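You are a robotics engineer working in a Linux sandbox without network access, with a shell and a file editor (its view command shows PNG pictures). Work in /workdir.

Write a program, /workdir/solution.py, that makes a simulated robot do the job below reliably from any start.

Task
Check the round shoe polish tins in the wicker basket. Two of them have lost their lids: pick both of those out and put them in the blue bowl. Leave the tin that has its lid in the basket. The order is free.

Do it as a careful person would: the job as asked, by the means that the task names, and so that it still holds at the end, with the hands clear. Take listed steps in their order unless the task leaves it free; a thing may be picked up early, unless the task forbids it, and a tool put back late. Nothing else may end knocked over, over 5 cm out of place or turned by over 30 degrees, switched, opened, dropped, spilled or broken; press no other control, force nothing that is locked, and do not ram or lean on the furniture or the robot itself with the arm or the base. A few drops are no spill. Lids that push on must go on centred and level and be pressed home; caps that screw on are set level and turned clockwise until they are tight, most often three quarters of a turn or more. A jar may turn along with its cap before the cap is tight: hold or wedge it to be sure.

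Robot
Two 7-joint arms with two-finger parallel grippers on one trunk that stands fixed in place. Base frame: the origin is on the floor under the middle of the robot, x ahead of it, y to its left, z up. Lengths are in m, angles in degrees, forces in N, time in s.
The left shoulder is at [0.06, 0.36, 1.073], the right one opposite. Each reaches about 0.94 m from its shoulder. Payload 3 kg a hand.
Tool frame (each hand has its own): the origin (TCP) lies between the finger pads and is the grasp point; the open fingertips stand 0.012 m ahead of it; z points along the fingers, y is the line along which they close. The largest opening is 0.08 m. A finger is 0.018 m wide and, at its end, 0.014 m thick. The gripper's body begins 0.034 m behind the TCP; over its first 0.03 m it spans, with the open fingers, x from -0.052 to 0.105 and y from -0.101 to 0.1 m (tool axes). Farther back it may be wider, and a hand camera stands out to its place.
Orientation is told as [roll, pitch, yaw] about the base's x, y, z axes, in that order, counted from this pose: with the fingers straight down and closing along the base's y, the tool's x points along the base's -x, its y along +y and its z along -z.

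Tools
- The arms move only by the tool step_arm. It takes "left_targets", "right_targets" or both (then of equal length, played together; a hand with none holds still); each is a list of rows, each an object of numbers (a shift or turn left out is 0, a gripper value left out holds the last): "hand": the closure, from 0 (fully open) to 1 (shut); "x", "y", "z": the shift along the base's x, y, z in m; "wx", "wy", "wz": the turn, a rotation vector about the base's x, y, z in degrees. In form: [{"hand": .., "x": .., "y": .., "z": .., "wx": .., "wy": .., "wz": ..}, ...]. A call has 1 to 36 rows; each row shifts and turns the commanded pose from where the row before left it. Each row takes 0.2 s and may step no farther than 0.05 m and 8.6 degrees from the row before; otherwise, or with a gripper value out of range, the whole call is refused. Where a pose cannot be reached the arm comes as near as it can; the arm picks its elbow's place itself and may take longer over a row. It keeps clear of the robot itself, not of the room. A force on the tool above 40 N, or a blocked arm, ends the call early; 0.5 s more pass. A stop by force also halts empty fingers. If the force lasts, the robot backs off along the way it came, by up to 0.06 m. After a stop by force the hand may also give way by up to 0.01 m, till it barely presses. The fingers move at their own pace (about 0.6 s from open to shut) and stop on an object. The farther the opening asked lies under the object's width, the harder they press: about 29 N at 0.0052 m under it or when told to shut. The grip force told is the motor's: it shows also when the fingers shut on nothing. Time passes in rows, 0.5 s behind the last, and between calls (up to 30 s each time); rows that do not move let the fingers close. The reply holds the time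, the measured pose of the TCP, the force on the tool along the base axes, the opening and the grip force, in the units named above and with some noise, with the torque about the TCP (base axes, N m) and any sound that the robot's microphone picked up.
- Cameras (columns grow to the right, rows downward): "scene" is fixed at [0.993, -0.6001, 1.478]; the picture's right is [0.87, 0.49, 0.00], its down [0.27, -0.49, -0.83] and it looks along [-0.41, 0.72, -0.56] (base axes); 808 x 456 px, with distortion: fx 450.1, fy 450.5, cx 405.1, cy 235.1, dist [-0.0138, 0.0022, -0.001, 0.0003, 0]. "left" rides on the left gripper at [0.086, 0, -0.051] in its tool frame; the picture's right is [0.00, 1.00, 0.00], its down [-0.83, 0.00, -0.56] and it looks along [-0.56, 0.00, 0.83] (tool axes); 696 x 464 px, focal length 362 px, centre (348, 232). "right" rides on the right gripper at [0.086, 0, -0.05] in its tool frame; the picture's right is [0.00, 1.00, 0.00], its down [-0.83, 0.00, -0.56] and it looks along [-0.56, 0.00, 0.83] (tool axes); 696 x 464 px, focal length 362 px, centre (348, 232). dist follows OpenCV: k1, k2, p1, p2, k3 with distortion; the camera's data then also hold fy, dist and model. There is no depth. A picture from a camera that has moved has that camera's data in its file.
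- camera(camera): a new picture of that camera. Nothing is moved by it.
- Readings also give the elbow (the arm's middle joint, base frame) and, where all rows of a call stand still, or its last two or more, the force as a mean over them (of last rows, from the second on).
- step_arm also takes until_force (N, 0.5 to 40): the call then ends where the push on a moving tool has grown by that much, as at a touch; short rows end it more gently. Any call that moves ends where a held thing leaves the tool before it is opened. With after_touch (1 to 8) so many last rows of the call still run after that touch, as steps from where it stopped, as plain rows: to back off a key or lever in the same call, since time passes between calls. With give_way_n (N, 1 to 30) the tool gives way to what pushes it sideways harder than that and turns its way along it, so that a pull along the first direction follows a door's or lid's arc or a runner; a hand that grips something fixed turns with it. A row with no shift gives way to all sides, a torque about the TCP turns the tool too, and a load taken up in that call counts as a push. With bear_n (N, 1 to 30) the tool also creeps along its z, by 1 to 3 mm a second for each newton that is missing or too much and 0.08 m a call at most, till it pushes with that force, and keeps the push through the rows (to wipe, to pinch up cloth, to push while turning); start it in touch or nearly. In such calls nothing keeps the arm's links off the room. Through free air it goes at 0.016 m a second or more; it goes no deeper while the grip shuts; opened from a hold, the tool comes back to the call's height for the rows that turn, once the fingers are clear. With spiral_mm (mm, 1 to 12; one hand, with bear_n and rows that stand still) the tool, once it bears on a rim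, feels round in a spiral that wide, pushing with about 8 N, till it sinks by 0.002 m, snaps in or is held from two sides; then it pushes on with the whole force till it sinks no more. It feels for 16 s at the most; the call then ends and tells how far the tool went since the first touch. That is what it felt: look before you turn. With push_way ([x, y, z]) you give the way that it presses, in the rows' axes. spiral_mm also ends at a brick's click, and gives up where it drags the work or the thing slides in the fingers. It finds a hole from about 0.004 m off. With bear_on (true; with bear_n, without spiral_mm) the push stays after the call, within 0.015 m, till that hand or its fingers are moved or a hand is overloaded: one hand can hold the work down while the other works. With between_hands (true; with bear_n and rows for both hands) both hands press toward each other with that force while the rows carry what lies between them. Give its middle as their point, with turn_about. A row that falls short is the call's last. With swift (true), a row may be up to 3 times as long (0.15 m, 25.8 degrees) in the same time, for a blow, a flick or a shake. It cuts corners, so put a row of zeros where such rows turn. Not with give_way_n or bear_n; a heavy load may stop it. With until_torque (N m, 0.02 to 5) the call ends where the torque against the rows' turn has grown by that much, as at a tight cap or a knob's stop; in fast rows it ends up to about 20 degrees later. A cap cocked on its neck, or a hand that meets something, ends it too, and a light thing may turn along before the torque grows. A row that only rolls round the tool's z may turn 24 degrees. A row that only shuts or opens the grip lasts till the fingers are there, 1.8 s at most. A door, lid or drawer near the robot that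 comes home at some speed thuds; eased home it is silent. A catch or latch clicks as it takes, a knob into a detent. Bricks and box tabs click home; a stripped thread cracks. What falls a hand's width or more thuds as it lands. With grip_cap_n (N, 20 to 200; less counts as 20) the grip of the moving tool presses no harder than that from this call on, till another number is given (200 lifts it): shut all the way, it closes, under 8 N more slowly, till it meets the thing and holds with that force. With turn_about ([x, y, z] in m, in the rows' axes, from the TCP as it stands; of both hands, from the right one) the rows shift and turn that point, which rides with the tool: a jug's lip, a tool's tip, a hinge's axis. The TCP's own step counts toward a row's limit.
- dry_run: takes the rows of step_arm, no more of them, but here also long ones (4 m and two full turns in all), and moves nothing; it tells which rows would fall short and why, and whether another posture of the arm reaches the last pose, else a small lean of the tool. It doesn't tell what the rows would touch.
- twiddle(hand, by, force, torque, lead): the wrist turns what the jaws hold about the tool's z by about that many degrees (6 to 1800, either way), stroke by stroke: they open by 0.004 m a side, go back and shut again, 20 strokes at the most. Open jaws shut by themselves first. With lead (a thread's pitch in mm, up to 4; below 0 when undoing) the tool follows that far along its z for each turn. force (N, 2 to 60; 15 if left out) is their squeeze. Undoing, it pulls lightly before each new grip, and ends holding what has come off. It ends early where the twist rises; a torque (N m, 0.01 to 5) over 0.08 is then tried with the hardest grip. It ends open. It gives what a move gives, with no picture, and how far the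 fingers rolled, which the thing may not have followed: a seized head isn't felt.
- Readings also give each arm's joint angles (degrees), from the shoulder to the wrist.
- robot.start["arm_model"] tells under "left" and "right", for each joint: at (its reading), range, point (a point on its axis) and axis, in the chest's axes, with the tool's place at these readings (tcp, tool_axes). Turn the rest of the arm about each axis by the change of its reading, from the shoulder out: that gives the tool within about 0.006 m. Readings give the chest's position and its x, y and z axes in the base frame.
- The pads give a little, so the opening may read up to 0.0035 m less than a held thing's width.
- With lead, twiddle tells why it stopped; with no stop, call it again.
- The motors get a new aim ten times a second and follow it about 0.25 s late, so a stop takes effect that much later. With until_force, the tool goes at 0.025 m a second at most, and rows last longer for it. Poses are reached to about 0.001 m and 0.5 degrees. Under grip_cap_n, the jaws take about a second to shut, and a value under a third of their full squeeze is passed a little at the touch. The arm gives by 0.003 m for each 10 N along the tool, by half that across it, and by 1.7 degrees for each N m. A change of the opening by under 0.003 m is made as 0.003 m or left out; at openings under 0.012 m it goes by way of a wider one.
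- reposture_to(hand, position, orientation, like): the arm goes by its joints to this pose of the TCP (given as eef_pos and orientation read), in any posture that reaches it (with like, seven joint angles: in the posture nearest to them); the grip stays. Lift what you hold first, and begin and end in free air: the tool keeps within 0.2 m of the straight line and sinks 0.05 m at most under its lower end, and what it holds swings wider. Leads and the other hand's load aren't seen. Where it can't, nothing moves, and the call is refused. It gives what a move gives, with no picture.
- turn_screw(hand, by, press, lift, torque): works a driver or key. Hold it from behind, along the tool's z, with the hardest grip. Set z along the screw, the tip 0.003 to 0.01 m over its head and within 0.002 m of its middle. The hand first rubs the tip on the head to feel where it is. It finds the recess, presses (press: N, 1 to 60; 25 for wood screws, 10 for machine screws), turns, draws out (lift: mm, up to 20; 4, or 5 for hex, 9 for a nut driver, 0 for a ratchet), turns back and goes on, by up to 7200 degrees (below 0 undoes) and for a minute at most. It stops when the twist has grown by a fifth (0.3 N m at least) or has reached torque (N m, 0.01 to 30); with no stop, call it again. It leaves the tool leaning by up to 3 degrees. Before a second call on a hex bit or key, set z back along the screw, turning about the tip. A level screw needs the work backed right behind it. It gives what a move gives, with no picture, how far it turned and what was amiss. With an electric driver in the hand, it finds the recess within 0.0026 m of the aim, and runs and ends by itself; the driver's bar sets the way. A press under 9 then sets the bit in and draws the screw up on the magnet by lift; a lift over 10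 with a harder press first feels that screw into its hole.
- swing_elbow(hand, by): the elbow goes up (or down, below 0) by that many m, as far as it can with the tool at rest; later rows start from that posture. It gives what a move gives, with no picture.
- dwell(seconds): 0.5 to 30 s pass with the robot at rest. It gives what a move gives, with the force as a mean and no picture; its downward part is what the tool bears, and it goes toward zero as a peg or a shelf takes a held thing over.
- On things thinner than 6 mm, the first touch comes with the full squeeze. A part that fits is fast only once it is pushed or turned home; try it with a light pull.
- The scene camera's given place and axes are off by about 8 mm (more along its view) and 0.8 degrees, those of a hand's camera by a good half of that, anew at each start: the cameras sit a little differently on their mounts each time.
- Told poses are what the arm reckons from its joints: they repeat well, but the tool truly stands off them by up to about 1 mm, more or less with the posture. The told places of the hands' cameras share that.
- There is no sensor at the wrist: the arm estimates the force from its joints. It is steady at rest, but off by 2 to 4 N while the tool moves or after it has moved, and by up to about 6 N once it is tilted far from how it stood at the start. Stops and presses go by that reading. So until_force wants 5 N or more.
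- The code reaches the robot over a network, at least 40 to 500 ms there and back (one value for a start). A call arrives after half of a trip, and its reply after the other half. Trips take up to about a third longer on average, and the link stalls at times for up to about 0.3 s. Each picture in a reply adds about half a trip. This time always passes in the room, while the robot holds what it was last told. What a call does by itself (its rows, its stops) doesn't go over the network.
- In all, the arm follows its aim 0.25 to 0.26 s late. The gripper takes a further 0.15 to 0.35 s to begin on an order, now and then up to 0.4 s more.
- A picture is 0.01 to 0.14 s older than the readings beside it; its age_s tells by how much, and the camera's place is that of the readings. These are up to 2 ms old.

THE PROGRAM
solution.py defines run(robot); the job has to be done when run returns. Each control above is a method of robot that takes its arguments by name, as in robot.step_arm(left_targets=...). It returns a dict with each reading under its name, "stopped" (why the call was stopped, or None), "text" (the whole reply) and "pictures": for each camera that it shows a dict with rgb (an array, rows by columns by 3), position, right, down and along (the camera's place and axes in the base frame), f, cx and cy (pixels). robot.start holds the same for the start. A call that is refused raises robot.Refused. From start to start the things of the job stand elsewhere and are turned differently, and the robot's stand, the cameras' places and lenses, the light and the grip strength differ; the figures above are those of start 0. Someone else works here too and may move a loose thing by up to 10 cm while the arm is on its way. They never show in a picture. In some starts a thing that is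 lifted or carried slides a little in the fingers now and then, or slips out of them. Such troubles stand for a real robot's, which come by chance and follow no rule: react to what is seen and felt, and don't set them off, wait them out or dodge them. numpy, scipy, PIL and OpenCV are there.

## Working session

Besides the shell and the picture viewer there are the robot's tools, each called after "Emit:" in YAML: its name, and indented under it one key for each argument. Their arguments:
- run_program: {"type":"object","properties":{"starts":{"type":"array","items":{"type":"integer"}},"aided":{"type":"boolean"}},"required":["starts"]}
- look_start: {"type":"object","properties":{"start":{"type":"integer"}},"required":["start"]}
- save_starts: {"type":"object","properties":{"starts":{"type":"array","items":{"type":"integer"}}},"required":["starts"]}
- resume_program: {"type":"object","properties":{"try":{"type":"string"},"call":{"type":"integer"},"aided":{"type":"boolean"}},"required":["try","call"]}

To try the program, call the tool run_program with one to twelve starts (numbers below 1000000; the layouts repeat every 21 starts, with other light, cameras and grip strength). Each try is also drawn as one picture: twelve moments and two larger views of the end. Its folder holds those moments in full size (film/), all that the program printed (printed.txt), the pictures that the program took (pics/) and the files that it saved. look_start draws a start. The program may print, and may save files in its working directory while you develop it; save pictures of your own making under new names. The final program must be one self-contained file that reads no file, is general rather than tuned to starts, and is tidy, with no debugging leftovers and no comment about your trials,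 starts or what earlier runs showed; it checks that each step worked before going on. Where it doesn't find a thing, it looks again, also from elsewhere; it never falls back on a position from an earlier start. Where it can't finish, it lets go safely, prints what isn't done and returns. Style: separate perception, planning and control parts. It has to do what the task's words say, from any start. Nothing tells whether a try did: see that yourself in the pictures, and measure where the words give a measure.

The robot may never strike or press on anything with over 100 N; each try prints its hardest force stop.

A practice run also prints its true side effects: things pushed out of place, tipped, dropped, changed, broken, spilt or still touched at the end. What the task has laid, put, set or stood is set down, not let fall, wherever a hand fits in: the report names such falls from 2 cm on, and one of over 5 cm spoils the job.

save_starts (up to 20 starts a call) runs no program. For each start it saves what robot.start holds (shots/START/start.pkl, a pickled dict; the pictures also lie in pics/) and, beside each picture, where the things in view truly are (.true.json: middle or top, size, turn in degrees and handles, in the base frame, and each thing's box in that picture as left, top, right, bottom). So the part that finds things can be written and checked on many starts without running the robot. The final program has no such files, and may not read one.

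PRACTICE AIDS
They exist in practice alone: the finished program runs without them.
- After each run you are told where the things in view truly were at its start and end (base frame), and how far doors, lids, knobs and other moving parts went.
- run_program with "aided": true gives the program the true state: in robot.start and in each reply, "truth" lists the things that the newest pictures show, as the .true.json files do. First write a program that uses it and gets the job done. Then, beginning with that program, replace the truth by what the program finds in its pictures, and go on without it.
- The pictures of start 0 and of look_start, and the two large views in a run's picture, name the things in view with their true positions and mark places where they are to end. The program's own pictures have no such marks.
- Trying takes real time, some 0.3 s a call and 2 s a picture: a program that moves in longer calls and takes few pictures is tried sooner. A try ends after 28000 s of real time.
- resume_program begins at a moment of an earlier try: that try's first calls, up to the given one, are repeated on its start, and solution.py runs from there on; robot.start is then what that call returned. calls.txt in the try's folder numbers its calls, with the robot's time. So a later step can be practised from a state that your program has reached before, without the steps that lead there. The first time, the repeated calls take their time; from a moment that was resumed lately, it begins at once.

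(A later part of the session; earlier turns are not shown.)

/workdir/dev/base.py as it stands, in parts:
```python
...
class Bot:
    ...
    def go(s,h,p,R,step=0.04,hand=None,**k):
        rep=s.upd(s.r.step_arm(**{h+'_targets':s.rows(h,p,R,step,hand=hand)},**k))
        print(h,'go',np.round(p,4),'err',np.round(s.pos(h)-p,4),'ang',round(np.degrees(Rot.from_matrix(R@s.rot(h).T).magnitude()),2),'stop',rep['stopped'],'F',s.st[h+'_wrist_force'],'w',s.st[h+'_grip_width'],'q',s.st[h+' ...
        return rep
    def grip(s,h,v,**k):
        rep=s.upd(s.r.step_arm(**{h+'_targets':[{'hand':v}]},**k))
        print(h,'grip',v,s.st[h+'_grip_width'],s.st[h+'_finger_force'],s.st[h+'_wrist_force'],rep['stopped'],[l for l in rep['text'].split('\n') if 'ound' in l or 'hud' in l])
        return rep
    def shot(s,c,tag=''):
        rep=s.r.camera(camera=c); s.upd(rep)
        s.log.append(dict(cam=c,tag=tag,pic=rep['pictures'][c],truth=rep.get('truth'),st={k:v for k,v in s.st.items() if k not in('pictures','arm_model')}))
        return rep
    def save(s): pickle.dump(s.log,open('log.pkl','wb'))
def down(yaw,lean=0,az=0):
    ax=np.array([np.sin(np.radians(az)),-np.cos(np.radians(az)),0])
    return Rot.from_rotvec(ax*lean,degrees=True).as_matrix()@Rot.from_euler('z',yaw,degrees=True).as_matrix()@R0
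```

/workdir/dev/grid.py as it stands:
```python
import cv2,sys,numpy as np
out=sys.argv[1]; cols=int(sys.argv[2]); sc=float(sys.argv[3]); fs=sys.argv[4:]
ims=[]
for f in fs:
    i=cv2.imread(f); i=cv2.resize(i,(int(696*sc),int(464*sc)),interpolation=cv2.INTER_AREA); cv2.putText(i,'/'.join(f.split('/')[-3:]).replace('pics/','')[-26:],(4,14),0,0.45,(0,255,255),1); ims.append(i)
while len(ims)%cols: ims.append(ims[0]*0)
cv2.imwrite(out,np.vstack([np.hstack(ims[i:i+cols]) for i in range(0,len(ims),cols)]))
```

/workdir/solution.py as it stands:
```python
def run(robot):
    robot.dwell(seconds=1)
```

```bash
cd /workdir; cat > dev/exp2.py <<'E'
import os
CASES=[dict(pitch=0,cz=0.016,op=0,up=0),dict(pitch=45,cz=0.006,op=0,up=0),dict(pitch=45,cz=0.014,op=0,up=0),dict(pitch=30,cz=0.014,op=0,up=0),dict(pitch=0,cz=0.007,op=0.07,up=0),dict(pitch=0,cz=0.007,op=0,up=0.012)]
def where(rep,name,near):
    c=[np.array(t['centre']) for t in rep['truth'] if t['name']==name]
    return min(c,key=lambda p:np.linalg.norm(p-near)) if c else np.array(near)
def run(robot):
    print(os.getcwd())
    key=round(robot.start['pictures']['scene']['f'],1)
    try:
        n=int(open('/tmp/ctr').read())
    except Exception as e:
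        print(e); n=0
    open('/tmp/ctr','w').write(str(n+1))
    c=CASES[n%len(CASES)]; print('CASE',n,c)
    b=Bot(robot); T=robot.start['truth']; TIN='brown shoe polish tin'
    tins=sorted({tuple(t['centre']) for t in T if t['name']==TIN},key=lambda c:-c[1])
    bowl=np.array([t['centre'] for t in T if t['name']=='drip bowl'][0])
    try:
        t=np.array(tins[0]); yaw=-45
        b.go('right',[t[0]-0.05,t[1],1.05],down(0)); t=where(b.shot('right','over'),TIN,t)
        b.go('right',[t[0],t[1],0.93],down(yaw)); t=where(b.shot('right','hover'),TIN,t)
        b.go('right',[t[0],t[1],0.91],down(yaw))
        b.go('right',[t[0],t[1],0.882],down(yaw),until_force=6)
        b.grip('right',1)
        b.go('right',[t[0],t[1],0.95],down(yaw)); b.shot('right','up')
        spot=np.array([0.70,0.04])
        b.go('right',[*spot,0.95],down(60))
        b.go('right',[*spot,0.87],down(60),until_force=6)
        b.grip('right',0)
        b.go('right',[*spot,1.0],down(60))
        b.go('right',[0.6,-0.3,1.1],down(0))
        R=down(-90)@Rot.from_euler('y',c['pitch'],degrees=True).as_matrix()
        print('cam side up',R[:,0])
        b.go('left',[*spot,1.05],down(-90))
        b.go('left',[*spot,0.94],R); t=where(b.shot('left','hover'),TIN,[*spot,0.87])
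        g=t+[0,0,0.006]-R[:,2]*(c['cz']-0.006*np.cos(np.radians(c['pitch'])))
        b.go('left',[g[0],g[1],0.91],R)
        b.go('left',g,R,until_force=6); b.shot('left','at'); b.shot('scene','at')
        b.grip('left',1)
        b.go('left',[*spot,1.04],R)
        b.go('left',[*bowl[:2],1.04],down(0)); bowl=where(b.shot('left','bowl'),'drip bowl',bowl)
        b.go('left',[*bowl[:2],1.04],down(0))
        b.go('left',[*bowl[:2],0.95],down(0))
        b.go('left',[*bowl[:2],0.938+c['up']],down(0),until_force=5); b.shot('left','touch')
        print(b.grip('left',c['op'])['text'][-200:])
        b.grip('left',0)
        b.go('left',[*bowl[:2],1.05],down(0)); b.shot('left','after')
    finally:
        b.save()
        for l in b.log:
            print('LOG',l['cam'],l['tag'],l['st'].get(l['cam']+'_eef_pos'),[(t['name'][:5],t['centre'],t['tilt']) for t in l['truth'] or [] if t['name'][:5] in('brown','drip ')])
        print('CASE',n,c)
        print('.'*3000)
E
sed -i "s/print('.'\*3000)/pass/" dev/exp2.py; rm -f /tmp/ctr; cat dev/base.py dev/exp2.py > solution.py
python3 - <<'E'
exec(open('/workdir/dev/base.py').read())
print((down(-90)@Rot.from_euler('y',45,degrees=True).as_matrix()).round(2))
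E
```

```text
[[-0.    1.   -0.  ]
 [ 0.71  0.    0.71]
 [ 0.71  0.   -0.71]]
```

Emit:
run_program:
  starts: [21,42]
  aided: true

```text
start 21: the program ran to its end; ended at 52 s after 33 calls; force stops 0; side effects: none; picture: runs/004_start21/film.png
truly, at the start (base frame, m): brown shoe polish tin middle [0.806, -0.095, 0.875], turned -90.0 degrees; drip bowl middle [0.777, 0.233, 0.915], turned 155.0 degrees; brown shoe polish tin middle [0.839, -0.17, 0.875], turned -90.0 degrees
truly, at the end (base frame, m): brown shoe polish tin middle [0.744, -0.022, 0.896], turned -8.0 degrees; drip bowl middle [0.777, 0.233, 0.915], turned 155.0 degrees; brown shoe polish tin middle [0.84, -0.175, 0.875], turned -90.0 degrees; tap aerator middle [0.996, 0.3, 0.872], turned -90.0 degrees; black shoe polish tin lid middle [0.785, -0.233, 0.883], turned -89.0 degrees; black shoe polish tin middle [0.785, -0.233, 0.875], turned -89.0 degrees; make-up brush middle [0.988, 0.12, 0.872], turned -2.0 degrees; gold ring middle [0.996, 0.35, 0.868], turned -90.0 degrees; cleaning tray middle [1.036, 0.2, 0.867], turned -90.0 degrees; toothbrush middle [1.031, 0.12, 0.873], turned -90.0 degrees; shower rose middle [1.061, 0.245, 0.872], turned -90.0 degrees; welcome basket middle [0.823, -0.158, 0.882], turned -89.0 degrees; bangle middle [1.066, 0.33, 0.868], turned -90.0 degrees; comb middle [1.081, 0.115, 0.867], turned -90.0 degrees; ultrasonic cleaner start button middle [1.147, 0.264, 0.894], slid to -0.0 (shut 0.0, open 0.002); ultrasonic cleaner timer middle [1.141, 0.388, 0.891], turned to 0.0 degrees (shut 0.0, open 120.0)
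truly, parts that move: UV steriliser start button slides from 0 (shut) to 2 (open) mm: -0 at the start, -0 to -0 on the way, -0 at the end; battery charger switch turns from -7 (shut) to 7 (open) degrees: -7 at the start, -7 to -7 on the way, -7 at the end; ultrasonic cleaner start button slides from 0 (shut) to 2 (open) mm: -0 at the start, -0 to -0 on the way, -0 at the end; ultrasonic cleaner timer turns from 0 (shut) to 120 (open) degrees: 0 at the start, 0 to 0 on the way, 0 at the end
]
left go [0.777 0.233 1.04 ] err [-0.0008 -0.0004  0.0008] ang 0.49 stop None F [-0.9, -0.7, 0.2] w 0.0 q [26.9, 36.9, -24.4, 72.7, 15.4, 73.3, 2.7] t 42.7 []
left go [0.777 0.233 1.04 ] err [ 0.      0.0007 -0.0009] ang 0.55 stop None F [-1.0, -1.2, -0.7] w 0.0 q [26.8, 37.5, -24.4, 72.0, 15.0, 73.7, 2.2] t 44.2 []
left go [0.777 0.233 0.95 ] err [0.0002 0.0002 0.0006] ang 0.14 stop None F [0.0, -2.0, -0.8] w 0.0 q [26.6, 41.3, -22.6, 78.8, 16.3, 63.1, 1.7] t 45.6 []
left go [0.777 0.233 0.938] err [ 0.0002 -0.0005 -0.0002] ang 0.1 stop None F [0.0, -1.9, -1.5] w 0.0 q [26.5, 42.1, -22.2, 79.3, 16.6, 61.8, 1.6] t 46.9 []
left grip 0 0.0797 0.1 [-1.3, -3.5, -1.2] None []
t_elbow: [0.131, -0.351, 1.3918]
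left joints allow a turn about the tool's z of: [230.0, -130.0]
chest position: [-0.0, -0.0002, 1.0729]
chest axes: [[1.0, 0.0, 0.0], [0.0, 1.0, 0.0], [0.0, 0.0, 1.0]]
left grip 0 0.0797 0.0 [-1.3, -3.5, -1.1] None []
left go [0.777 0.233 1.05 ] err [-0.0003  0.     -0.0006] ang 0.25 stop None F [0.1, -1.9, 0.1] w 0.0797 q [25.8, 36.5, -22.8, 71.7, 13.7, 74.3, 3.5] t 51.6 []
LOG right over [0.755, -0.0948, 1.0511] [('brown', [0.806, -0.095, 0.875], 0), ('drip ', [0.777, 0.233, 0.915], 0), ('brown', [0.839, -0.17, 0.875], 0)]
LOG right hover [0.806, -0.0952, 0.9289] [('brown', [0.806, -0.095, 0.875], 0), ('drip ', [0.777, 0.233, 0.915], 0), ('brown', [0.839, -0.17, 0.875], 0)]
LOG right up [0.8058, -0.0946, 0.9508] [('brown', [0.806, -0.094, 0.941], 1), ('drip ', [0.777, 0.233, 0.915], 0), ('brown', [0.839, -0.17, 0.875], 0)]
LOG left hover [0.7005, 0.0392, 0.9401] [('brown', [0.744, -0.022, 0.896], 61), ('drip ', [0.777, 0.233, 0.915], 0), ('brown', [0.84, -0.175, 0.875], 0)]
LOG left at [0.7037, 0.0334, 0.9375] [('brown', [0.744, -0.022, 0.896], 61), ('drip ', [0.777, 0.233, 0.915], 0), ('brown', [0.84, -0.175, 0.875], 0)]
LOG scene at None [('brown', [0.744, -0.022, 0.896], 61), ('drip ', [0.777, 0.233, 0.915], 0), ('brown', [0.84, -0.175, 0.875], 0)]
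LOG left bowl [0.7762, 0.2326, 1.0408] [('brown', [0.744, -0.022, 0.896], 61), ('drip ', [0.777, 0.233, 0.915], 0), ('brown', [0.84, -0.175, 0.875], 0)]
LOG left touch [0.7772, 0.2325, 0.9378] [('brown', [0.744, -0.022, 0.896], 61), ('drip ', [0.777, 0.233, 0.915], 0), ('brown', [0.84, -0.175, 0.875], 0)]
LOG left after [0.7767, 0.233, 1.0494] [('brown', [0.744, -0.022, 0.896], 61), ('drip ', [0.777, 0.233, 0.915], 0), ('brown', [0.84, -0.175, 0.875], 0)]
CASE 1 {'pitch': 45, 'cz': 0.006, 'op': 0, 'up': 0}

start 42: the program ran to its end; ended at 52 s after 33 calls; force stops 0; side effects: brown shoe polish tin was dropped, not set down; brown shoe polish tin was let fall 13 cm into its place; picture: runs/004_start42/film.png
truly, at the start (base frame, m): brown shoe polish tin middle [0.806, -0.095, 0.875], turned -90.0 degrees; drip bowl middle [0.777, 0.233, 0.915], turned 155.0 degrees; brown shoe polish tin middle [0.839, -0.17, 0.875], turned -90.0 degrees
truly, at the end (base frame, m): brown shoe polish tin middle [0.8, 0.26, 0.874], turned 11.0 degrees; drip bowl middle [0.782, 0.259, 0.915], turned 155.0 degrees; brown shoe polish tin middle [0.839, -0.17, 0.875], turned -90.0 degrees; tap aerator middle [0.996, 0.3, 0.872], turned -90.0 degrees; black shoe polish tin lid middle [0.783, -0.228, 0.883], turned -90.0 degrees; gold ring middle [0.996, 0.35, 0.868], turned -90.0 degrees; black shoe polish tin middle [0.783, -0.228, 0.875], turned -90.0 degrees; make-up brush middle [0.988, 0.12, 0.872], turned -2.0 degrees; cleaning tray middle [1.036, 0.2, 0.867], turned -90.0 degrees; shower rose middle [1.061, 0.245, 0.872], turned -90.0 degrees; toothbrush middle [1.031, 0.12, 0.873], turned -90.0 degrees; bangle middle [1.066, 0.33, 0.868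], turned -90.0 degrees; welcome basket middle [0.821, -0.15, 0.882], turned -90.0 degrees; comb middle [1.082, 0.115, 0.867], turned -90.0 degrees; ultrasonic cleaner start button middle [1.147, 0.264, 0.894], slid to -0.0 (shut 0.0, open 0.002); yellow sponge middle [0.99, 0.56, 0.876]
truly, parts that move: UV steriliser start button slides from 0 (shut) to 2 (open) mm: -0 at the start, -0 to -0 on the way, -0 at the end; battery charger switch turns from -7 (shut) to 7 (open) degrees: -7 at the start, -7 to -7 on the way, -7 at the end; ultrasonic cleaner start button slides from 0 (shut) to 2 (open) mm: -0 at the start, -0 to -0 on the way, -0 at the end
 ang 20.7 stop stopped in row 10 (left hand): the held thing left the tool; the commanded pose is now the measured one F [-0.3, -0.9, 0.1] w 0.0 q [12.9, 33.4, 1.3, 75.2, -0.7, 71.7, -6.5] t 42.1 []
left go [0.782 0.259 1.04 ] err [-0.0003 -0.0004  0.0005] ang 0.36 stop None F [-0.3, -1.5, 0.7] w 0.0 q [10.0, 35.4, -2.9, 71.9, 2.1, 72.9, 7.0] t 44.1 []
left go [0.782 0.259 0.95 ] err [ 0.0002 -0.0002 -0.0005] ang 0.3 stop None F [1.1, -0.4, 0.5] w 0.0 q [10.1, 39.2, -2.8, 79.1, 1.8, 61.5, 7.0] t 45.5 []
left go [0.782 0.259 0.938] err [-0.0001  0.0003  0.0004] ang 0.3 stop None F [1.4, -0.1, 1.6] w 0.0 q [10.1, 39.8, -2.8, 79.8, 1.8, 60.3, 7.0] t 46.8 []
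left grip 0 0.0799 0.0 [1.6, -0.1, 1.6] None []
lbow: [0.1308, -0.3511, 1.3919]
left joints allow a turn about the tool's z of: [230.0, -120.0]
chest position: [-0.0001, 0.0001, 1.073]
chest axes: [[1.0, 0.0, 0.0], [0.0, 1.0, 0.0], [0.0, 0.0, 1.0]]
left grip 0 0.0799 0.0 [1.5, -0.3, 1.6] None []
left go [0.782 0.259 1.05 ] err [ 0.     -0.0001  0.0002] ang 0.46 stop None F [1.1, -2.4, -1.0] w 0.0799 q [9.8, 35.3, -2.7, 70.7, 1.8, 74.3, 7.5] t 51.6 []
LOG right over [0.7559, -0.0947, 1.0504] [('brown', [0.806, -0.095, 0.875], 0), ('drip ', [0.777, 0.233, 0.915], 0), ('brown', [0.839, -0.17, 0.875], 0)]
LOG right hover [0.8074, -0.0942, 0.9296] [('brown', [0.806, -0.095, 0.875], 0), ('drip ', [0.777, 0.233, 0.915], 0), ('brown', [0.839, -0.17, 0.875], 0)]
LOG right up [0.8062, -0.0951, 0.9495] [('brown', [0.806, -0.095, 0.943], 0), ('drip ', [0.777, 0.233, 0.915], 0), ('brown', [0.839, -0.17, 0.875], 0)]
LOG left hover [0.7, 0.0405, 0.9405] [('brown', [0.699, 0.041, 0.87], 0), ('drip ', [0.777, 0.233, 0.915], 0), ('brown', [0.839, -0.17, 0.875], 0)]
LOG left at [0.6989, 0.0416, 0.8852] [('brown', [0.699, 0.041, 0.87], 0), ('drip ', [0.777, 0.233, 0.915], 0), ('brown', [0.839, -0.17, 0.875], 0)]
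LOG scene at None [('brown', [0.699, 0.041, 0.87], 0), ('drip ', [0.777, 0.233, 0.915], 0), ('brown', [0.839, -0.17, 0.875], 0)]
LOG left bowl [0.7591, 0.1887, 1.0394] [('brown', [0.8, 0.26, 0.874], 0), ('drip ', [0.782, 0.259, 0.915], 0), ('brown', [0.839, -0.17, 0.875], 0)]
LOG left touch [0.7819, 0.2593, 0.9384] [('brown', [0.8, 0.26, 0.874], 0), ('drip ', [0.782, 0.259, 0.915], 0), ('brown', [0.839, -0.17, 0.875], 0)]
LOG left after [0.782, 0.2589, 1.0502] [('brown', [0.8, 0.26, 0.874], 0), ('drip ', [0.782, 0.259, 0.915], 0), ('brown', [0.839, -0.17, 0.875], 0)]
CASE 0 {'pitch': 0, 'cz': 0.016, 'op': 0, 'up': 0}
```

```bash
cd /workdir; for s in 21 42; do grep -E "^(left|right) (go|grip)" runs/004_start$s/printed.txt | sed 's/ q \[.*\] t / t /' | cut -c1-260 | head -20; echo; done; python3 dev/grid.py /tmp/g.jpg 3 0.8 $(ls runs/004_start21/pics/0[0-9][1-9]_*.png runs/004_start21/pics/0[1-9]0_*.png 2>/dev/null | sort | sed -n '3,4p;6p') $(ls runs/004_start42/pics/*.png | sort | sed -n '8,10p')
```

```text
right go [ 0.756 -0.095  1.05 ] err [-0.001   0.0002  0.0011] ang 0.0 stop None F [-0.6, 1.2, 1.5] w 0.0799 t 2.7 []
right go [ 0.806 -0.095  0.93 ] err [ 0.     -0.0002 -0.0011] ang 0.3 stop None F [-2.4, -1.2, 0.1] w 0.0799 t 5.2 []
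right go [ 0.806 -0.095  0.91 ] err [0.0005 0.     0.0002] ang 0.3 stop None F [-1.6, -0.1, 1.1] w 0.0799 t 6.8 []
right go [ 0.806 -0.095  0.882] err [ 0.0001 -0.0001  0.0003] ang 0.42 stop None F [-1.0, -1.5, -0.6] w 0.0799 t 8.8 []
right grip 1 0.071 33.9 [-0.7, -1.3, -0.9] None []
right go [ 0.806 -0.095  0.95 ] err [-0.0002  0.0004  0.0008] ang 0.32 stop None F [-2.1, -0.4, -1.3] w 0.0706 t 12.1 []
right go [0.7  0.04 0.95] err [ 0.0127 -0.0162 -0.0003] ang 12.0 stop stopped in row 13 (right hand): the held thing left the tool; the commanded pose is now the measured one F [-1.1, -0.4, -0.9] w 0.0211 t 16.1 []
right go [0.7  0.04 0.87] err [ 0.0021 -0.0012  0.0109] ang 1.55 stop stopped in row 3 (right hand): the force on the tool changed by as much as was asked; the commanded pose now lies on the row's line, as far along as the tool got F [-1.1, -0.8, 0.2] w 0.0 t 
right grip 0 0.0799 0.1 [-1.7, -1.9, 0.9] None []
right go [0.7  0.04 1.  ] err [-0.0003  0.0003 -0.0002] ang 0.64 stop None F [-1.2, -0.4, -1.4] w 0.0799 t 23.2 []
right go [ 0.6 -0.3  1.1] err [ 0.0002  0.0016 -0.0007] ang 0.41 stop None F [-0.9, -0.3, 0.3] w 0.0799 t 26.8 []
left go [0.7  0.04 1.05] err [-0.0005  0.     -0.0011] ang 0.1 stop None F [-1.1, -1.0, -0.1] w 0.0799 t 30.2 []
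left go [0.7  0.04 0.94] err [ 0.0005 -0.0008  0.0001] ang 0.14 stop None F [-0.9, -1.9, -2.6] w 0.0799 t 32.4 []
left go [ 0.744  -0.0232  0.91  ] err [-0.04    0.057   0.0278] ang 0.4 stop None F [0.0, -2.7, -2.7] w 0.0799 t 34.4 []
left go [ 0.744  -0.0232  0.9032] err [-0.0403  0.0566  0.0343] ang 0.4 stop None F [-1.0, -2.2, -2.9] w 0.0799 t 35.6 []
left grip 1 0.0 24.2 [-1.0, -2.2, -2.9] None []
left go [0.7  0.04 1.04] err [ 0.0006 -0.0023 -0.0468] ang 0.32 stop None F [0.5, -1.5, -1.4] w 0.0 t 39.3 []
left go [0.777 0.233 1.04 ] err [-0.0008 -0.0004  0.0008] ang 0.49 stop None F [-0.9, -0.7, 0.2] w 0.0 t 42.7 []
left go [0.777 0.233 1.04 ] err [ 0.      0.0007 -0.0009] ang 0.55 stop None F [-1.0, -1.2, -0.7] w 0.0 t 44.2 []
left go [0.777 0.233 0.95 ] err [0.0002 0.0002 0.0006] ang 0.14 stop None F [0.0, -2.0, -0.8] w 0.0 t 45.6 []

right go [ 0.756 -0.095  1.05 ] err [-0.0001  0.0003  0.0004] ang 0.0 stop None F [1.5, -0.3, 2.0] w 0.0799 t 2.9 []
right go [ 0.806 -0.095  0.93 ] err [ 0.0014  0.0008 -0.0004] ang 0.1 stop None F [0.5, -0.8, -0.6] w 0.0799 t 5.5 []
right go [ 0.806 -0.095  0.91 ] err [-0.0005 -0.0005  0.0001] ang 0.1 stop None F [1.5, -0.5, 1.6] w 0.0799 t 7.1 []
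right go [ 0.806 -0.095  0.882] err [-0.0004 -0.0003 -0.0002] ang 0.1 stop None F [1.4, 1.0, 1.8] w 0.0799 t 9.0 []
right grip 1 0.0709 38.0 [1.6, 1.2, 1.9] None []
right go [ 0.806 -0.095  0.95 ] err [ 0.0002 -0.0001 -0.0005] ang 0.22 stop None F [0.1, -0.4, -2.1] w 0.0709 t 12.2 []
right go [0.7  0.04 0.95] err [-0.0001  0.0006  0.    ] ang 0.14 stop None F [2.7, -0.4, 1.3] w 0.0706 t 16.3 []
right go [0.7  0.04 0.87] err [0.0001 0.0014 0.009 ] ang 0.24 stop stopped in row 3 (right hand): the force on the tool changed by as much as was asked; the commanded pose now lies on the row's line, as far along as the tool got F [2.3, 0.6, 2.5] w 0.0706 t 20
right grip 0 0.0799 0.0 [2.1, 0.7, 2.5] None []
right go [0.7  0.04 1.  ] err [-0.0003 -0.0003  0.0005] ang 0.41 stop None F [1.8, -2.2, 0.7] w 0.0799 t 23.5 []
right go [ 0.6 -0.3  1.1] err [-0.0001 -0.0008 -0.0007] ang 0.33 stop None F [2.4, -1.3, 0.5] w 0.0799 t 26.7 []
left go [0.7  0.04 1.05] err [ 0.0002 -0.0002  0.0003] ang 0.2 stop None F [0.2, -0.8, -0.3] w 0.0799 t 29.9 []
left go [0.7  0.04 0.94] err [0.     0.0005 0.0005] ang 0.25 stop None F [-0.9, -0.8, 0.7] w 0.0799 t 31.4 []
left go [0.699 0.041 0.91 ] err [-0.0001 -0.0001  0.0002] ang 0.25 stop None F [0.3, -1.1, -1.3] w 0.0799 t 32.9 []
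left go [0.699 0.041 0.886] err [-0.0001  0.0006 -0.0008] ang 0.28 stop None F [-0.1, -0.6, 1.0] w 0.0799 t 34.7 []
left grip 1 0.0616 38.1 [0.0, 0.0, 2.7] None []
left go [0.7  0.04 1.04] err [ 0.      0.     -0.0015] ang 0.41 stop None F [2.1, -0.9, -0.4] w 0.0616 t 39.4 []
left go [0.777 0.233 1.04 ] err [-0.0179 -0.0443 -0.0006] ang 20.7 stop stopped in row 10 (left hand): the held thing left the tool; the commanded pose is now the measured one F [-0.3, -0.9, 0.1] w 0.0 t 42.1 []
left go [0.782 0.259 1.04 ] err [-0.0003 -0.0004  0.0005] ang 0.36 stop None F [-0.3, -1.5, 0.7] w 0.0 t 44.1 []
left go [0.782 0.259 0.95 ] err [ 0.0002 -0.0002 -0.0005] ang 0.3 stop None F [1.1, -0.4, 0.5] w 0.0 t 45.5 []
```

View /tmp/g.jpg

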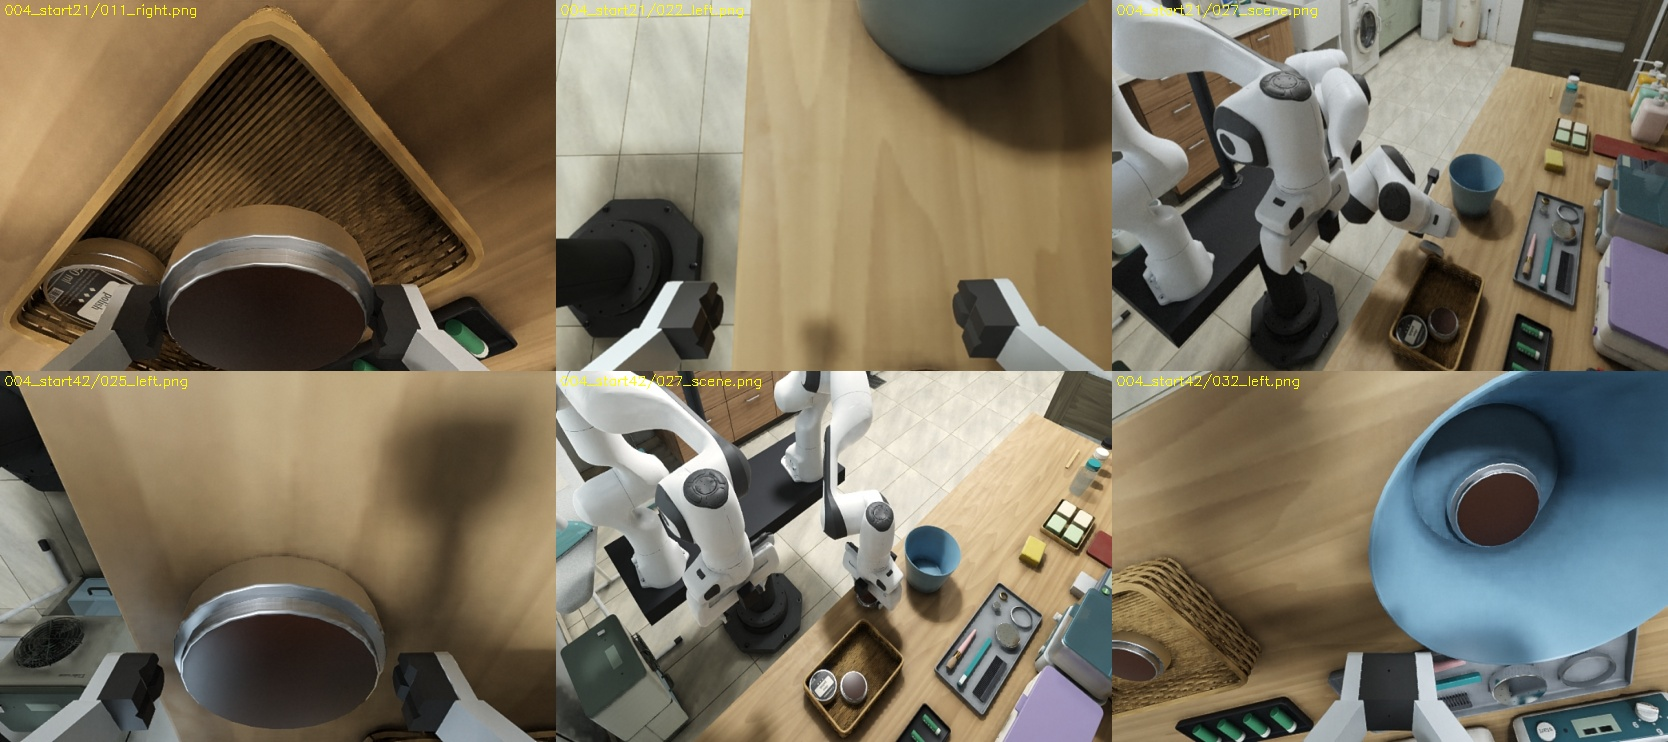

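```bash
cd /workdir; python3 - <<'E'
s=open('dev/exp2.py').read()
import re
s=re.sub(r"CASES=.*","CASES=[dict(pitch=40,op=0,up=0),dict(pitch=25,op=0,up=0),dict(pitch=0,op=0.07,up=0),dict(pitch=0,op=0,up=0.008)]",s,count=1)
s=s.replace("spot=np.array([0.70,0.04])","spot=np.array([0.68,0.10])").replace("0.882]","0.879]")
s=s.replace("R=down(-90)@","R=down(160)@").replace("b.go('left',[*spot,1.05],down(-90))","b.go('left',[0.66,0.15,1.1],down(80)); b.go('left',[*spot,1.05],down(160))")
s=s.replace("g=t+[0,0,0.006]-R[:,2]*(c['cz']-0.006*np.cos(np.radians(c['pitch'])))","g=t+[0,0,0.007 if c['pitch'] else 0.004]")
s=s.replace("down(0)); bowl=","down(160)); bowl=")
i=s.index("b.go('left',[*bowl[:2],1.04],down(0))"); s=s[:i]+s[i:].replace("down(0)","down(160)")
s=s.replace("print(b.grip('left',c['op'])['text'][-200:])","b.grip('left',c['op'])")
s=s.replace("for l in b.log:","for l in b.log[-3:]:").replace("print('CASE',n,c)\n        pass","print('CASE',n,c)")
open('dev/exp3.py','w').write(s)
E
rm -f /tmp/ctr; cat dev/base.py dev/exp3.py | sed "s/^        print(h,'go'\(.*\)/        s.txt=getattr(s,'txt','')+' '.join(map(str,[h,'go'\1.__len__()*' '+'\\\\n'/" > /dev/null; cat > dev/quiet.py <<'E'
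import builtins
_out=open('dev_out.txt','w')
def print(*a,**k):
    builtins.print(*a,file=_out,flush=True)
    if a and str(a[0]).startswith(('LOG','CASE')): builtins.print(*a)
E
cat dev/quiet.py dev/base.py dev/exp3.py > solution.py
```

```text
(no output)
```

Emit:
run_program:
  starts: [9,30,51,72]
  aided: true

```text
start 9: the program ran to its end; ended at 50 s after 34 calls; force stops 0; side effects: none; picture: runs/005_start9/film.png
truly, at the start (base frame, m): brown shoe polish tin middle [0.715, -0.105, 0.875], turned -90.0 degrees; drip bowl middle [0.685, 0.358, 0.915], turned -53.0 degrees; brown shoe polish tin middle [0.748, -0.18, 0.875], turned -90.0 degrees; black shoe polish tin lid middle [0.692, -0.238, 0.883], turned -90.0 degrees; black shoe polish tin middle [0.692, -0.238, 0.875], turned -90.0 degrees; welcome basket middle [0.73, -0.16, 0.882], turned -90.0 degrees; tap aerator middle [0.905, 0.29, 0.872], turned -90.0 degrees; gold ring middle [0.905, 0.34, 0.868], turned -90.0 degrees
truly, at the end (base frame, m): brown shoe polish tin middle [0.68, 0.1, 0.87], turned 14.0 degrees; drip bowl middle [0.685, 0.358, 0.915], turned -53.0 degrees; brown shoe polish tin middle [0.748, -0.18, 0.875], turned -90.0 degrees; black shoe polish tin lid middle [0.692, -0.238, 0.883], turned -90.0 degrees; black shoe polish tin middle [0.692, -0.238, 0.875], turned -90.0 degrees; welcome basket middle [0.73, -0.16, 0.882], turned -90.0 degrees; cleaning tray middle [0.945, 0.19, 0.867], turned -90.0 degrees; make-up brush middle [0.897, 0.11, 0.872], turned -2.0 degrees; toothbrush middle [0.94, 0.11, 0.873], turned -90.0 degrees; rechargeable cell middle [0.94, -0.239, 0.871], turned -90.0 degrees; rechargeable cell middle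 [0.94, -0.192, 0.871], turned -90.0 degrees; comb middle [0.99, 0.105, 0.867], turned -90.0 degrees; battery tray middle [0.94, -0.17, 0.866], turned -90.0 degrees; rechargeable cell middle [0.94, -0.145, 0.871], turned -90.0 degrees
truly, parts that move: UV steriliser start button slides from 0 (shut) to 2 (open) mm: -0 at the start, -0 to -0 on the way, -0 at the end
CASE 1 {'pitch': 25, 'op': 0, 'up': 0}
LOG left bowl [0.6837, 0.3234, 1.043] [('brown', [0.68, 0.1, 0.87], 0), ('drip ', [0.685, 0.358, 0.915], 0), ('brown', [0.748, -0.18, 0.875], 0)]
LOG left touch [0.6837, 0.3531, 0.9775] [('brown', [0.68, 0.1, 0.87], 0), ('drip ', [0.685, 0.358, 0.915], 0), ('brown', [0.748, -0.18, 0.875], 0)]
LOG left after [0.6831, 0.3575, 1.0376] [('brown', [0.68, 0.1, 0.87], 0), ('drip ', [0.685, 0.358, 0.915], 0), ('brown', [0.748, -0.18, 0.875], 0)]
CASE 1 {'pitch': 25, 'op': 0, 'up': 0}

start 30: the program ran to its end; ended at 45 s after 34 calls; force stops 0; side effects: brown shoe polish tin was dropped, not set down; brown shoe polish tin was let fall 7 cm into its place; picture: runs/005_start30/film.png
truly, at the start (base frame, m): brown shoe polish tin middle [0.715, -0.105, 0.875], turned -90.0 degrees; drip bowl middle [0.685, 0.358, 0.915], turned -54.0 degrees; brown shoe polish tin middle [0.748, -0.18, 0.875], turned -90.0 degrees; black shoe polish tin lid middle [0.692, -0.238, 0.883], turned -90.0 degrees; black shoe polish tin middle [0.692, -0.238, 0.875], turned -90.0 degrees; welcome basket middle [0.73, -0.16, 0.882], turned -90.0 degrees
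truly, at the end (base frame, m): brown shoe polish tin middle [0.734, 0.021, 0.87], turned 57.0 degrees; drip bowl middle [0.727, 0.303, 0.915], turned -53.0 degrees; brown shoe polish tin middle [0.748, -0.18, 0.875], turned -90.0 degrees; black shoe polish tin lid middle [0.692, -0.238, 0.883], turned -90.0 degrees; black shoe polish tin middle [0.692, -0.238, 0.875], turned -90.0 degrees; gold ring middle [0.905, 0.34, 0.868], turned -90.0 degrees; tap aerator middle [0.905, 0.29, 0.872], turned -90.0 degrees; welcome basket middle [0.73, -0.16, 0.882], turned -90.0 degrees; bangle middle [0.975, 0.32, 0.868], turned -90.0 degrees; yellow sponge middle [0.94, 0.51, 0.876]; shower rose middle [0.97, 0.235, 0.872], turned -90.0 degrees; cleaning tray middle [0.945, 0.19, 0.867], turned -90.0 degrees; make-up brush middle [0.897, 0.11, 0.872], turned -2.0 degrees; toothbrush middle [0.94, 0.11, 0.873], turned -90.0 degrees; rechargeable cell middle [0.94, -0.239, 0.871], turned -90.0 degrees; rechargeable cell middle [0.94, -0.192, 0.871], turned -90.0 degrees
truly, parts that move: battery charger switch turns from -7 (shut) to 7 (open) degrees: -7 at the start, -7 to -7 on the way, -7 at the end
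CASE 2 {'pitch': 0, 'op': 0.07, 'up': 0}
LOG left bowl [0.6833, 0.3599, 1.0395] [('brown', [0.734, 0.021, 0.87], 180), ('drip ', [0.727, 0.304, 0.915], 0), ('brown', [0.748, -0.18, 0.875], 0)]
LOG left touch [0.6859, 0.3548, 1.0296] [('brown', [0.734, 0.021, 0.87], 180), ('drip ', [0.727, 0.303, 0.915], 0), ('brown', [0.748, -0.18, 0.875], 0)]
LOG left after [0.6859, 0.3548, 1.0296] [('brown', [0.734, 0.021, 0.87], 180), ('drip ', [0.727, 0.303, 0.915], 0), ('brown', [0.748, -0.18, 0.875], 0)]
CASE 2 {'pitch': 0, 'op': 0.07, 'up': 0}

start 51: the program ran to its end; ended at 51 s after 34 calls; force stops 0; side effects: none; picture: runs/005_start51/film.png
truly, at the start (base frame, m): brown shoe polish tin middle [0.715, -0.105, 0.875], turned -90.0 degrees; drip bowl middle [0.685, 0.358, 0.915], turned -54.0 degrees; brown shoe polish tin middle [0.748, -0.18, 0.875], turned -90.0 degrees; black shoe polish tin lid middle [0.692, -0.238, 0.883], turned -90.0 degrees; black shoe polish tin middle [0.692, -0.238, 0.875], turned -90.0 degrees; welcome basket middle [0.73, -0.16, 0.882], turned -90.0 degrees
truly, at the end (base frame, m): brown shoe polish tin middle [0.681, 0.101, 0.87], turned 15.0 degrees; drip bowl middle [0.685, 0.358, 0.915], turned -54.0 degrees; brown shoe polish tin middle [0.748, -0.18, 0.875], turned -90.0 degrees; black shoe polish tin lid middle [0.692, -0.238, 0.883], turned -90.0 degrees; black shoe polish tin middle [0.692, -0.238, 0.875], turned -90.0 degrees; gold ring middle [0.905, 0.34, 0.868], turned -90.0 degrees; tap aerator middle [0.905, 0.29, 0.872], turned -90.0 degrees; welcome basket middle [0.73, -0.16, 0.882], turned -90.0 degrees; bangle middle [0.975, 0.32, 0.868], turned -90.0 degrees; yellow sponge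 middle [0.94, 0.51, 0.876]; shower rose middle [0.97, 0.235, 0.872], turned -90.0 degrees; cleaning tray middle [0.945, 0.19, 0.867], turned -90.0 degrees; make-up brush middle [0.897, 0.11, 0.872], turned -2.0 degrees; toothbrush middle [0.94, 0.11, 0.873], turned -90.0 degrees; comb middle [0.991, 0.105, 0.867], turned -90.0 degrees; rechargeable cell middle [0.94, -0.239, 0.871], turned -90.0 degrees
truly, parts that move: UV steriliser start button slides from 0 (shut) to 2 (open) mm: -0 at the start, -0 to -0 on the way, -0 at the end
CASE 0 {'pitch': 40, 'op': 0, 'up': 0}
LOG left bowl [0.6828, 0.3304, 1.0409] [('brown', [0.681, 0.101, 0.87], 0), ('drip ', [0.685, 0.358, 0.915], 0), ('brown', [0.748, -0.18, 0.875], 0)]
LOG left touch [0.6835, 0.3477, 0.9751] [('brown', [0.681, 0.101, 0.87], 0), ('drip ', [0.685, 0.358, 0.915], 0), ('brown', [0.748, -0.18, 0.875], 0)]
LOG left after [0.6844, 0.3492, 0.9952] [('brown', [0.681, 0.101, 0.87], 0), ('drip ', [0.685, 0.358, 0.915], 0), ('brown', [0.748, -0.18, 0.875], 0)]
CASE 0 {'pitch': 40, 'op': 0, 'up': 0}

start 72: the program ran to its end; ended at 45 s after 34 calls; force stops 0; side effects: none; picture: runs/005_start72/film.png
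truly, at the start (base frame, m): brown shoe polish tin middle [0.715, -0.105, 0.875], turned -90.0 degrees; drip bowl middle [0.685, 0.358, 0.915], turned -54.0 degrees; brown shoe polish tin middle [0.748, -0.18, 0.875], turned -90.0 degrees; black shoe polish tin lid middle [0.692, -0.238, 0.883], turned -90.0 degrees; black shoe polish tin middle [0.692, -0.238, 0.875], turned -90.0 degrees; welcome basket middle [0.73, -0.16, 0.882], turned -90.0 degrees
truly, at the end (base frame, m): brown shoe polish tin middle [0.741, -0.089, 0.875], turned -90.0 degrees; drip bowl middle [0.685, 0.358, 0.915], turned -54.0 degrees; brown shoe polish tin middle [0.748, -0.18, 0.875], turned -90.0 degrees; black shoe polish tin lid middle [0.692, -0.238, 0.883], turned -90.0 degrees; black shoe polish tin middle [0.692, -0.238, 0.875], turned -90.0 degrees; welcome basket middle [0.73, -0.16, 0.882], turned -90.0 degrees; shower rose middle [0.97, 0.235, 0.872], turned -90.0 degrees; cleaning tray middle [0.945, 0.19, 0.867], turned -90.0 degrees; make-up brush middle [0.897, 0.11, 0.872], turned -2.0 degrees; toothbrush middle [0.94, 0.11, 0.873], turned -90.0 degrees; rechargeable cell middle [0.94, -0.239, 0.871], turned -90.0 degrees; comb middle [0.991, 0.105, 0.867], turned -90.0 degrees; rechargeable cell middle [0.94, -0.192, 0.871], turned -90.0 degrees; battery tray middle [0.94, -0.17, 0.866], turned -90.0 degrees; rechargeable cell middle [0.94, -0.145, 0.871], turned -90.0 degrees; ultrasonic cleaner start button middle [1.097, 0.214, 0.894], slid to -0.0 (shut 0.0, open 0.002)
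truly, parts that move: UV steriliser start button slides from 0 (shut) to 2 (open) mm: -0 at the start, -0 to -0 on the way, -0 at the end; ultrasonic cleaner start button slides from 0 (shut) to 2 (open) mm: -0 at the start, -0 to -0 on the way, -0 at the end
CASE 3 {'pitch': 0, 'op': 0, 'up': 0.008}
LOG left bowl [0.683, 0.3242, 1.0419] [('brown', [0.741, -0.089, 0.875], 0), ('drip ', [0.685, 0.358, 0.915], 0), ('brown', [0.748, -0.18, 0.875], 0)]
LOG left touch [0.6833, 0.3497, 0.9782] [('brown', [0.741, -0.089, 0.875], 0), ('drip ', [0.685, 0.358, 0.915], 0), ('brown', [0.748, -0.18, 0.875], 0)]
LOG left after [0.6832, 0.3529, 1.002] [('brown', [0.741, -0.089, 0.875], 0), ('drip ', [0.685, 0.358, 0.915], 0), ('brown', [0.748, -0.18, 0.875], 0)]
CASE 3 {'pitch': 0, 'op': 0, 'up': 0.008}
```

```bash
cd /workdir; for s in 9 30 72; do grep -E "^(left|right) (go|grip)" runs/005_start$s/dev_out.txt | sed 's/ F \[.*\] w / w /; s/the commanded pose[a-z ,'"'"']*//' | cut -c1-240 | sed -n '4,7p;12,20p'; echo; done
```

```text
right go [ 0.715 -0.105  0.879] err [ 0.0003 -0.0007 -0.0009] ang 0.4 stop None w 0.0801 q [21.9, 39.6, -0.8, 89.5, 0.7, 50.8, 65.4] t 7.4 []
right grip 1 0.0711 39.0 [-0.2, 0.0, 1.9] None []
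right go [ 0.715 -0.105  0.95 ] err [-0.0001 -0.0001 -0.0005] ang 0.14 stop None w 0.0711 q [22.1, 34.0, -1.0, 87.7, 0.7, 58.4, 66.0] t 10.4 []
right go [0.68 0.1  0.95] err [-0.0002  0.0013  0.0002] ang 0.14 stop None w 0.0711 q [26.5, 51.4, 17.6, 59.8, -14.6, 70.6, -17.4] t 14.4 []
left go [0.66 0.15 1.1 ] err [ 0.0006 -0.0001  0.0002] ang 0.14 stop None w 0.0801 q [16.5, 14.3, 3.1, 95.4, -0.8, 70.2, 99.8] t 27.3 []
left go [0.68 0.1  1.05] err [-0.0062  0.0183  0.0169] ang 26.8 stop None w 0.0801 q [74.9, 79.9, -106.3, 86.6, 80.5, 106.9, 118.7] t 30.8 []
left go [0.68 0.1  0.94] err [-0.0064  0.017   0.1224] ang 35.19 stop None w 0.0801 q [73.0, 88.3, -113.3, 88.0, 89.7, 112.7, 118.9] t 32.6 []
left go [0.68 0.1  0.91] err [-0.0064  0.017   0.1524] ang 35.19 stop None w 0.0801 q [73.0, 88.3, -113.3, 88.0, 89.7, 112.7, 118.9] t 33.9 []
left go [0.68  0.1   0.877] err [-0.0066  0.017   0.1835] ang 35.19 stop None w 0.0801 q [73.2, 88.5, -113.2, 88.2, 89.8, 112.5, 118.8] t 34.9 []
left grip 1 0.0 30.2 [0.5, 0.2, -0.8] None []
left go [0.68 0.1  1.04] err [-0.0066  0.017   0.0205] ang 35.19 stop None w 0.0 q [73.1, 88.4, -113.2, 88.2, 89.8, 112.5, 118.8] t 38.1 []
left go [0.685 0.358 1.04 ] err [-0.0013 -0.0346  0.003 ] ang 3.91 stop None w 0.0 q [60.1, 91.9, -113.4, 97.6, 89.1, 113.4, 118.8] t 40.4 []
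left go [0.685 0.358 1.04 ] err [-0.0027 -0.0107  0.0011] ang 2.03 stop None w 0.0 q [55.1, 98.7, -118.9, 98.4, 95.6, 119.6, 118.5] t 41.7 []

right go [ 0.715 -0.105  0.879] err [-0.0006 -0.0002 -0.0011] ang 0.2 stop None w 0.08 q [20.7, 39.6, 0.7, 89.7, -0.5, 50.7, 66.4] t 6.4 []
right grip 1 0.071 37.4 [-1.0, -0.6, -1.1] None []
right go [ 0.715 -0.105  0.95 ] err [ 0.0003 -0.0008 -0.0003] ang 0.14 stop None w 0.071 q [20.7, 34.0, 0.6, 87.7, -0.3, 58.3, 66.2] t 9.2 []
right go [0.68 0.1  0.95] err [ 0.0184 -0.1049  0.    ] ang 53.7 stop stopped in row 7 (right hand): the held thing left the tool; 0.0 q [21.5, 40.0, 10.3, 78.2, -7.3, 62.5, 26.6] t 11.7 []
left go [0.66 0.15 1.1 ] err [-0.0001  0.0002 -0.0008] ang 0.28 stop None w 0.08 q [13.9, 14.5, 6.1, 95.3, -1.8, 70.3, 100.6] t 26.2 []
left go [0.68 0.1  1.05] err [-0.0065  0.0179  0.0169] ang 26.7 stop None w 0.08 q [74.7, 82.1, -108.2, 87.1, 82.8, 108.2, 118.5] t 29.6 []
left go [0.68 0.1  0.94] err [-0.0069  0.0157  0.1239] ang 26.1 stop None w 0.08 q [71.8, 90.0, -115.3, 87.1, 91.5, 115.0, 119.0] t 31.2 []
left go [0.734 0.021 0.91 ] err [-0.0609  0.0947  0.1539] ang 26.2 stop None w 0.08 q [71.8, 90.0, -115.3, 87.1, 91.5, 115.0, 119.0] t 32.2 []
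left go [0.734 0.021 0.874] err [-0.0609  0.0947  0.1899] ang 26.2 stop None w 0.08 q [71.8, 90.0, -115.3, 87.1, 91.5, 115.0, 119.0] t 33.1 []
left grip 1 0.0 28.7 [1.7, 0.0, -0.2] None []
left go [0.68 0.1  1.04] err [-0.0069  0.0157  0.0238] ang 26.3 stop None w 0.0 q [71.9, 89.9, -115.2, 87.1, 91.4, 114.9, 118.8] t 35.8 []
left go [0.685 0.358 1.04 ] err [-0.0017  0.0019 -0.0005] ang 0.81 stop None w 0.0 q [57.3, 91.6, -112.7, 97.9, 88.4, 112.9, 118.5] t 38.3 []
left go [0.727 0.304 1.04 ] err [-0.0435  0.0554 -0.0007] ang 0.91 stop None w 0.0 q [57.3, 91.6, -112.7, 98.0, 88.3, 112.8, 118.5] t 39.3 []

right go [ 0.741 -0.09   0.879] err [0.0005 0.     0.0205] ang 0.32 stop stopped in row 1 (right hand): the force on the tool changed by as much as was asked; 0.0799 q [20.5, 43.4, 1.5, 79.6, -1.1, 56.7, 67.0] t 6.6 []
right grip 1 0.0 29.2 [1.6, 1.8, 0.0] None []
right go [ 0.741 -0.09   0.95 ] err [ 0.0002  0.     -0.0005] ang 0.33 stop None w 0.0 q [20.5, 40.1, 1.5, 77.4, -0.8, 62.7, 66.8] t 9.4 []
right go [0.68 0.1  0.95] err [ 0.0001  0.0007 -0.0002] ang 0.3 stop None w 0.0 q [25.5, 52.0, 19.4, 59.3, -16.1, 71.3, -17.2] t 12.9 []
left go [0.66 0.15 1.1 ] err [-0.0001 -0.0001  0.0005] ang 0.2 stop None w 0.0799 q [13.0, 14.3, 7.0, 95.5, -1.9, 70.1, 100.4] t 25.6 []
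left go [0.68 0.1  1.05] err [-0.0074  0.0198  0.0155] ang 26.0 stop None w 0.0799 q [72.5, 87.9, -113.4, 87.3, 89.0, 113.5, 118.6] t 29.2 []
left go [0.68 0.1  0.94] err [-0.0074  0.0176  0.1238] ang 26.0 stop None w 0.0799 q [71.9, 89.7, -115.1, 87.2, 91.2, 115.0, 118.9] t 30.7 []
left go [ 0.741 -0.089  0.91 ] err [-0.0683  0.2068  0.1538] ang 26.0 stop None w 0.0799 q [71.9, 89.7, -115.1, 87.3, 91.2, 115.0, 118.8] t 31.7 []
left go [ 0.741 -0.089  0.879] err [-0.0683  0.2068  0.1847] ang 26.0 stop None w 0.0799 q [71.9, 89.7, -115.1, 87.3, 91.2, 115.0, 118.8] t 32.5 []
left grip 1 0.0 28.8 [-0.2, -1.1, 1.5] None []
left go [0.68 0.1  1.04] err [-0.0073  0.0178  0.0237] ang 26.0 stop None w 0.0 q [71.9, 89.7, -115.1, 87.3, 91.2, 115.0, 118.8] t 35.4 []
left go [0.685 0.358 1.04 ] err [-0.002  -0.0338  0.0019] ang 3.91 stop None w 0.0 q [60.3, 91.4, -113.0, 97.6, 88.4, 113.1, 118.7] t 37.4 []
left go [0.685 0.358 1.04 ] err [-0.0021 -0.027   0.0009] ang 3.54 stop None w 0.0 q [59.7, 91.3, -112.8, 97.4, 87.8, 113.0, 118.6] t 38.4 []
```

```bash
cd /workdir; sed -i "s/down(80))/down(-100))/; s/CASES=\[.*/CASES=[dict(pitch=40,op=0,up=0),dict(pitch=25,op=0,up=0),dict(pitch=0,op=0.07,up=0),dict(pitch=0,op=0,up=0.008)]/" dev/exp3.py; rm /tmp/ctr; cat dev/quiet.py dev/base.py dev/exp3.py > solution.py; python3 - <<'E'
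import cv2,numpy as np,glob
a=cv2.imread('/workdir/runs/005_start30/film.png'); print(a.shape)
cv2.imwrite('/tmp/g.jpg',a[600:])
E
```

```text
(1000, 1280, 3)
```

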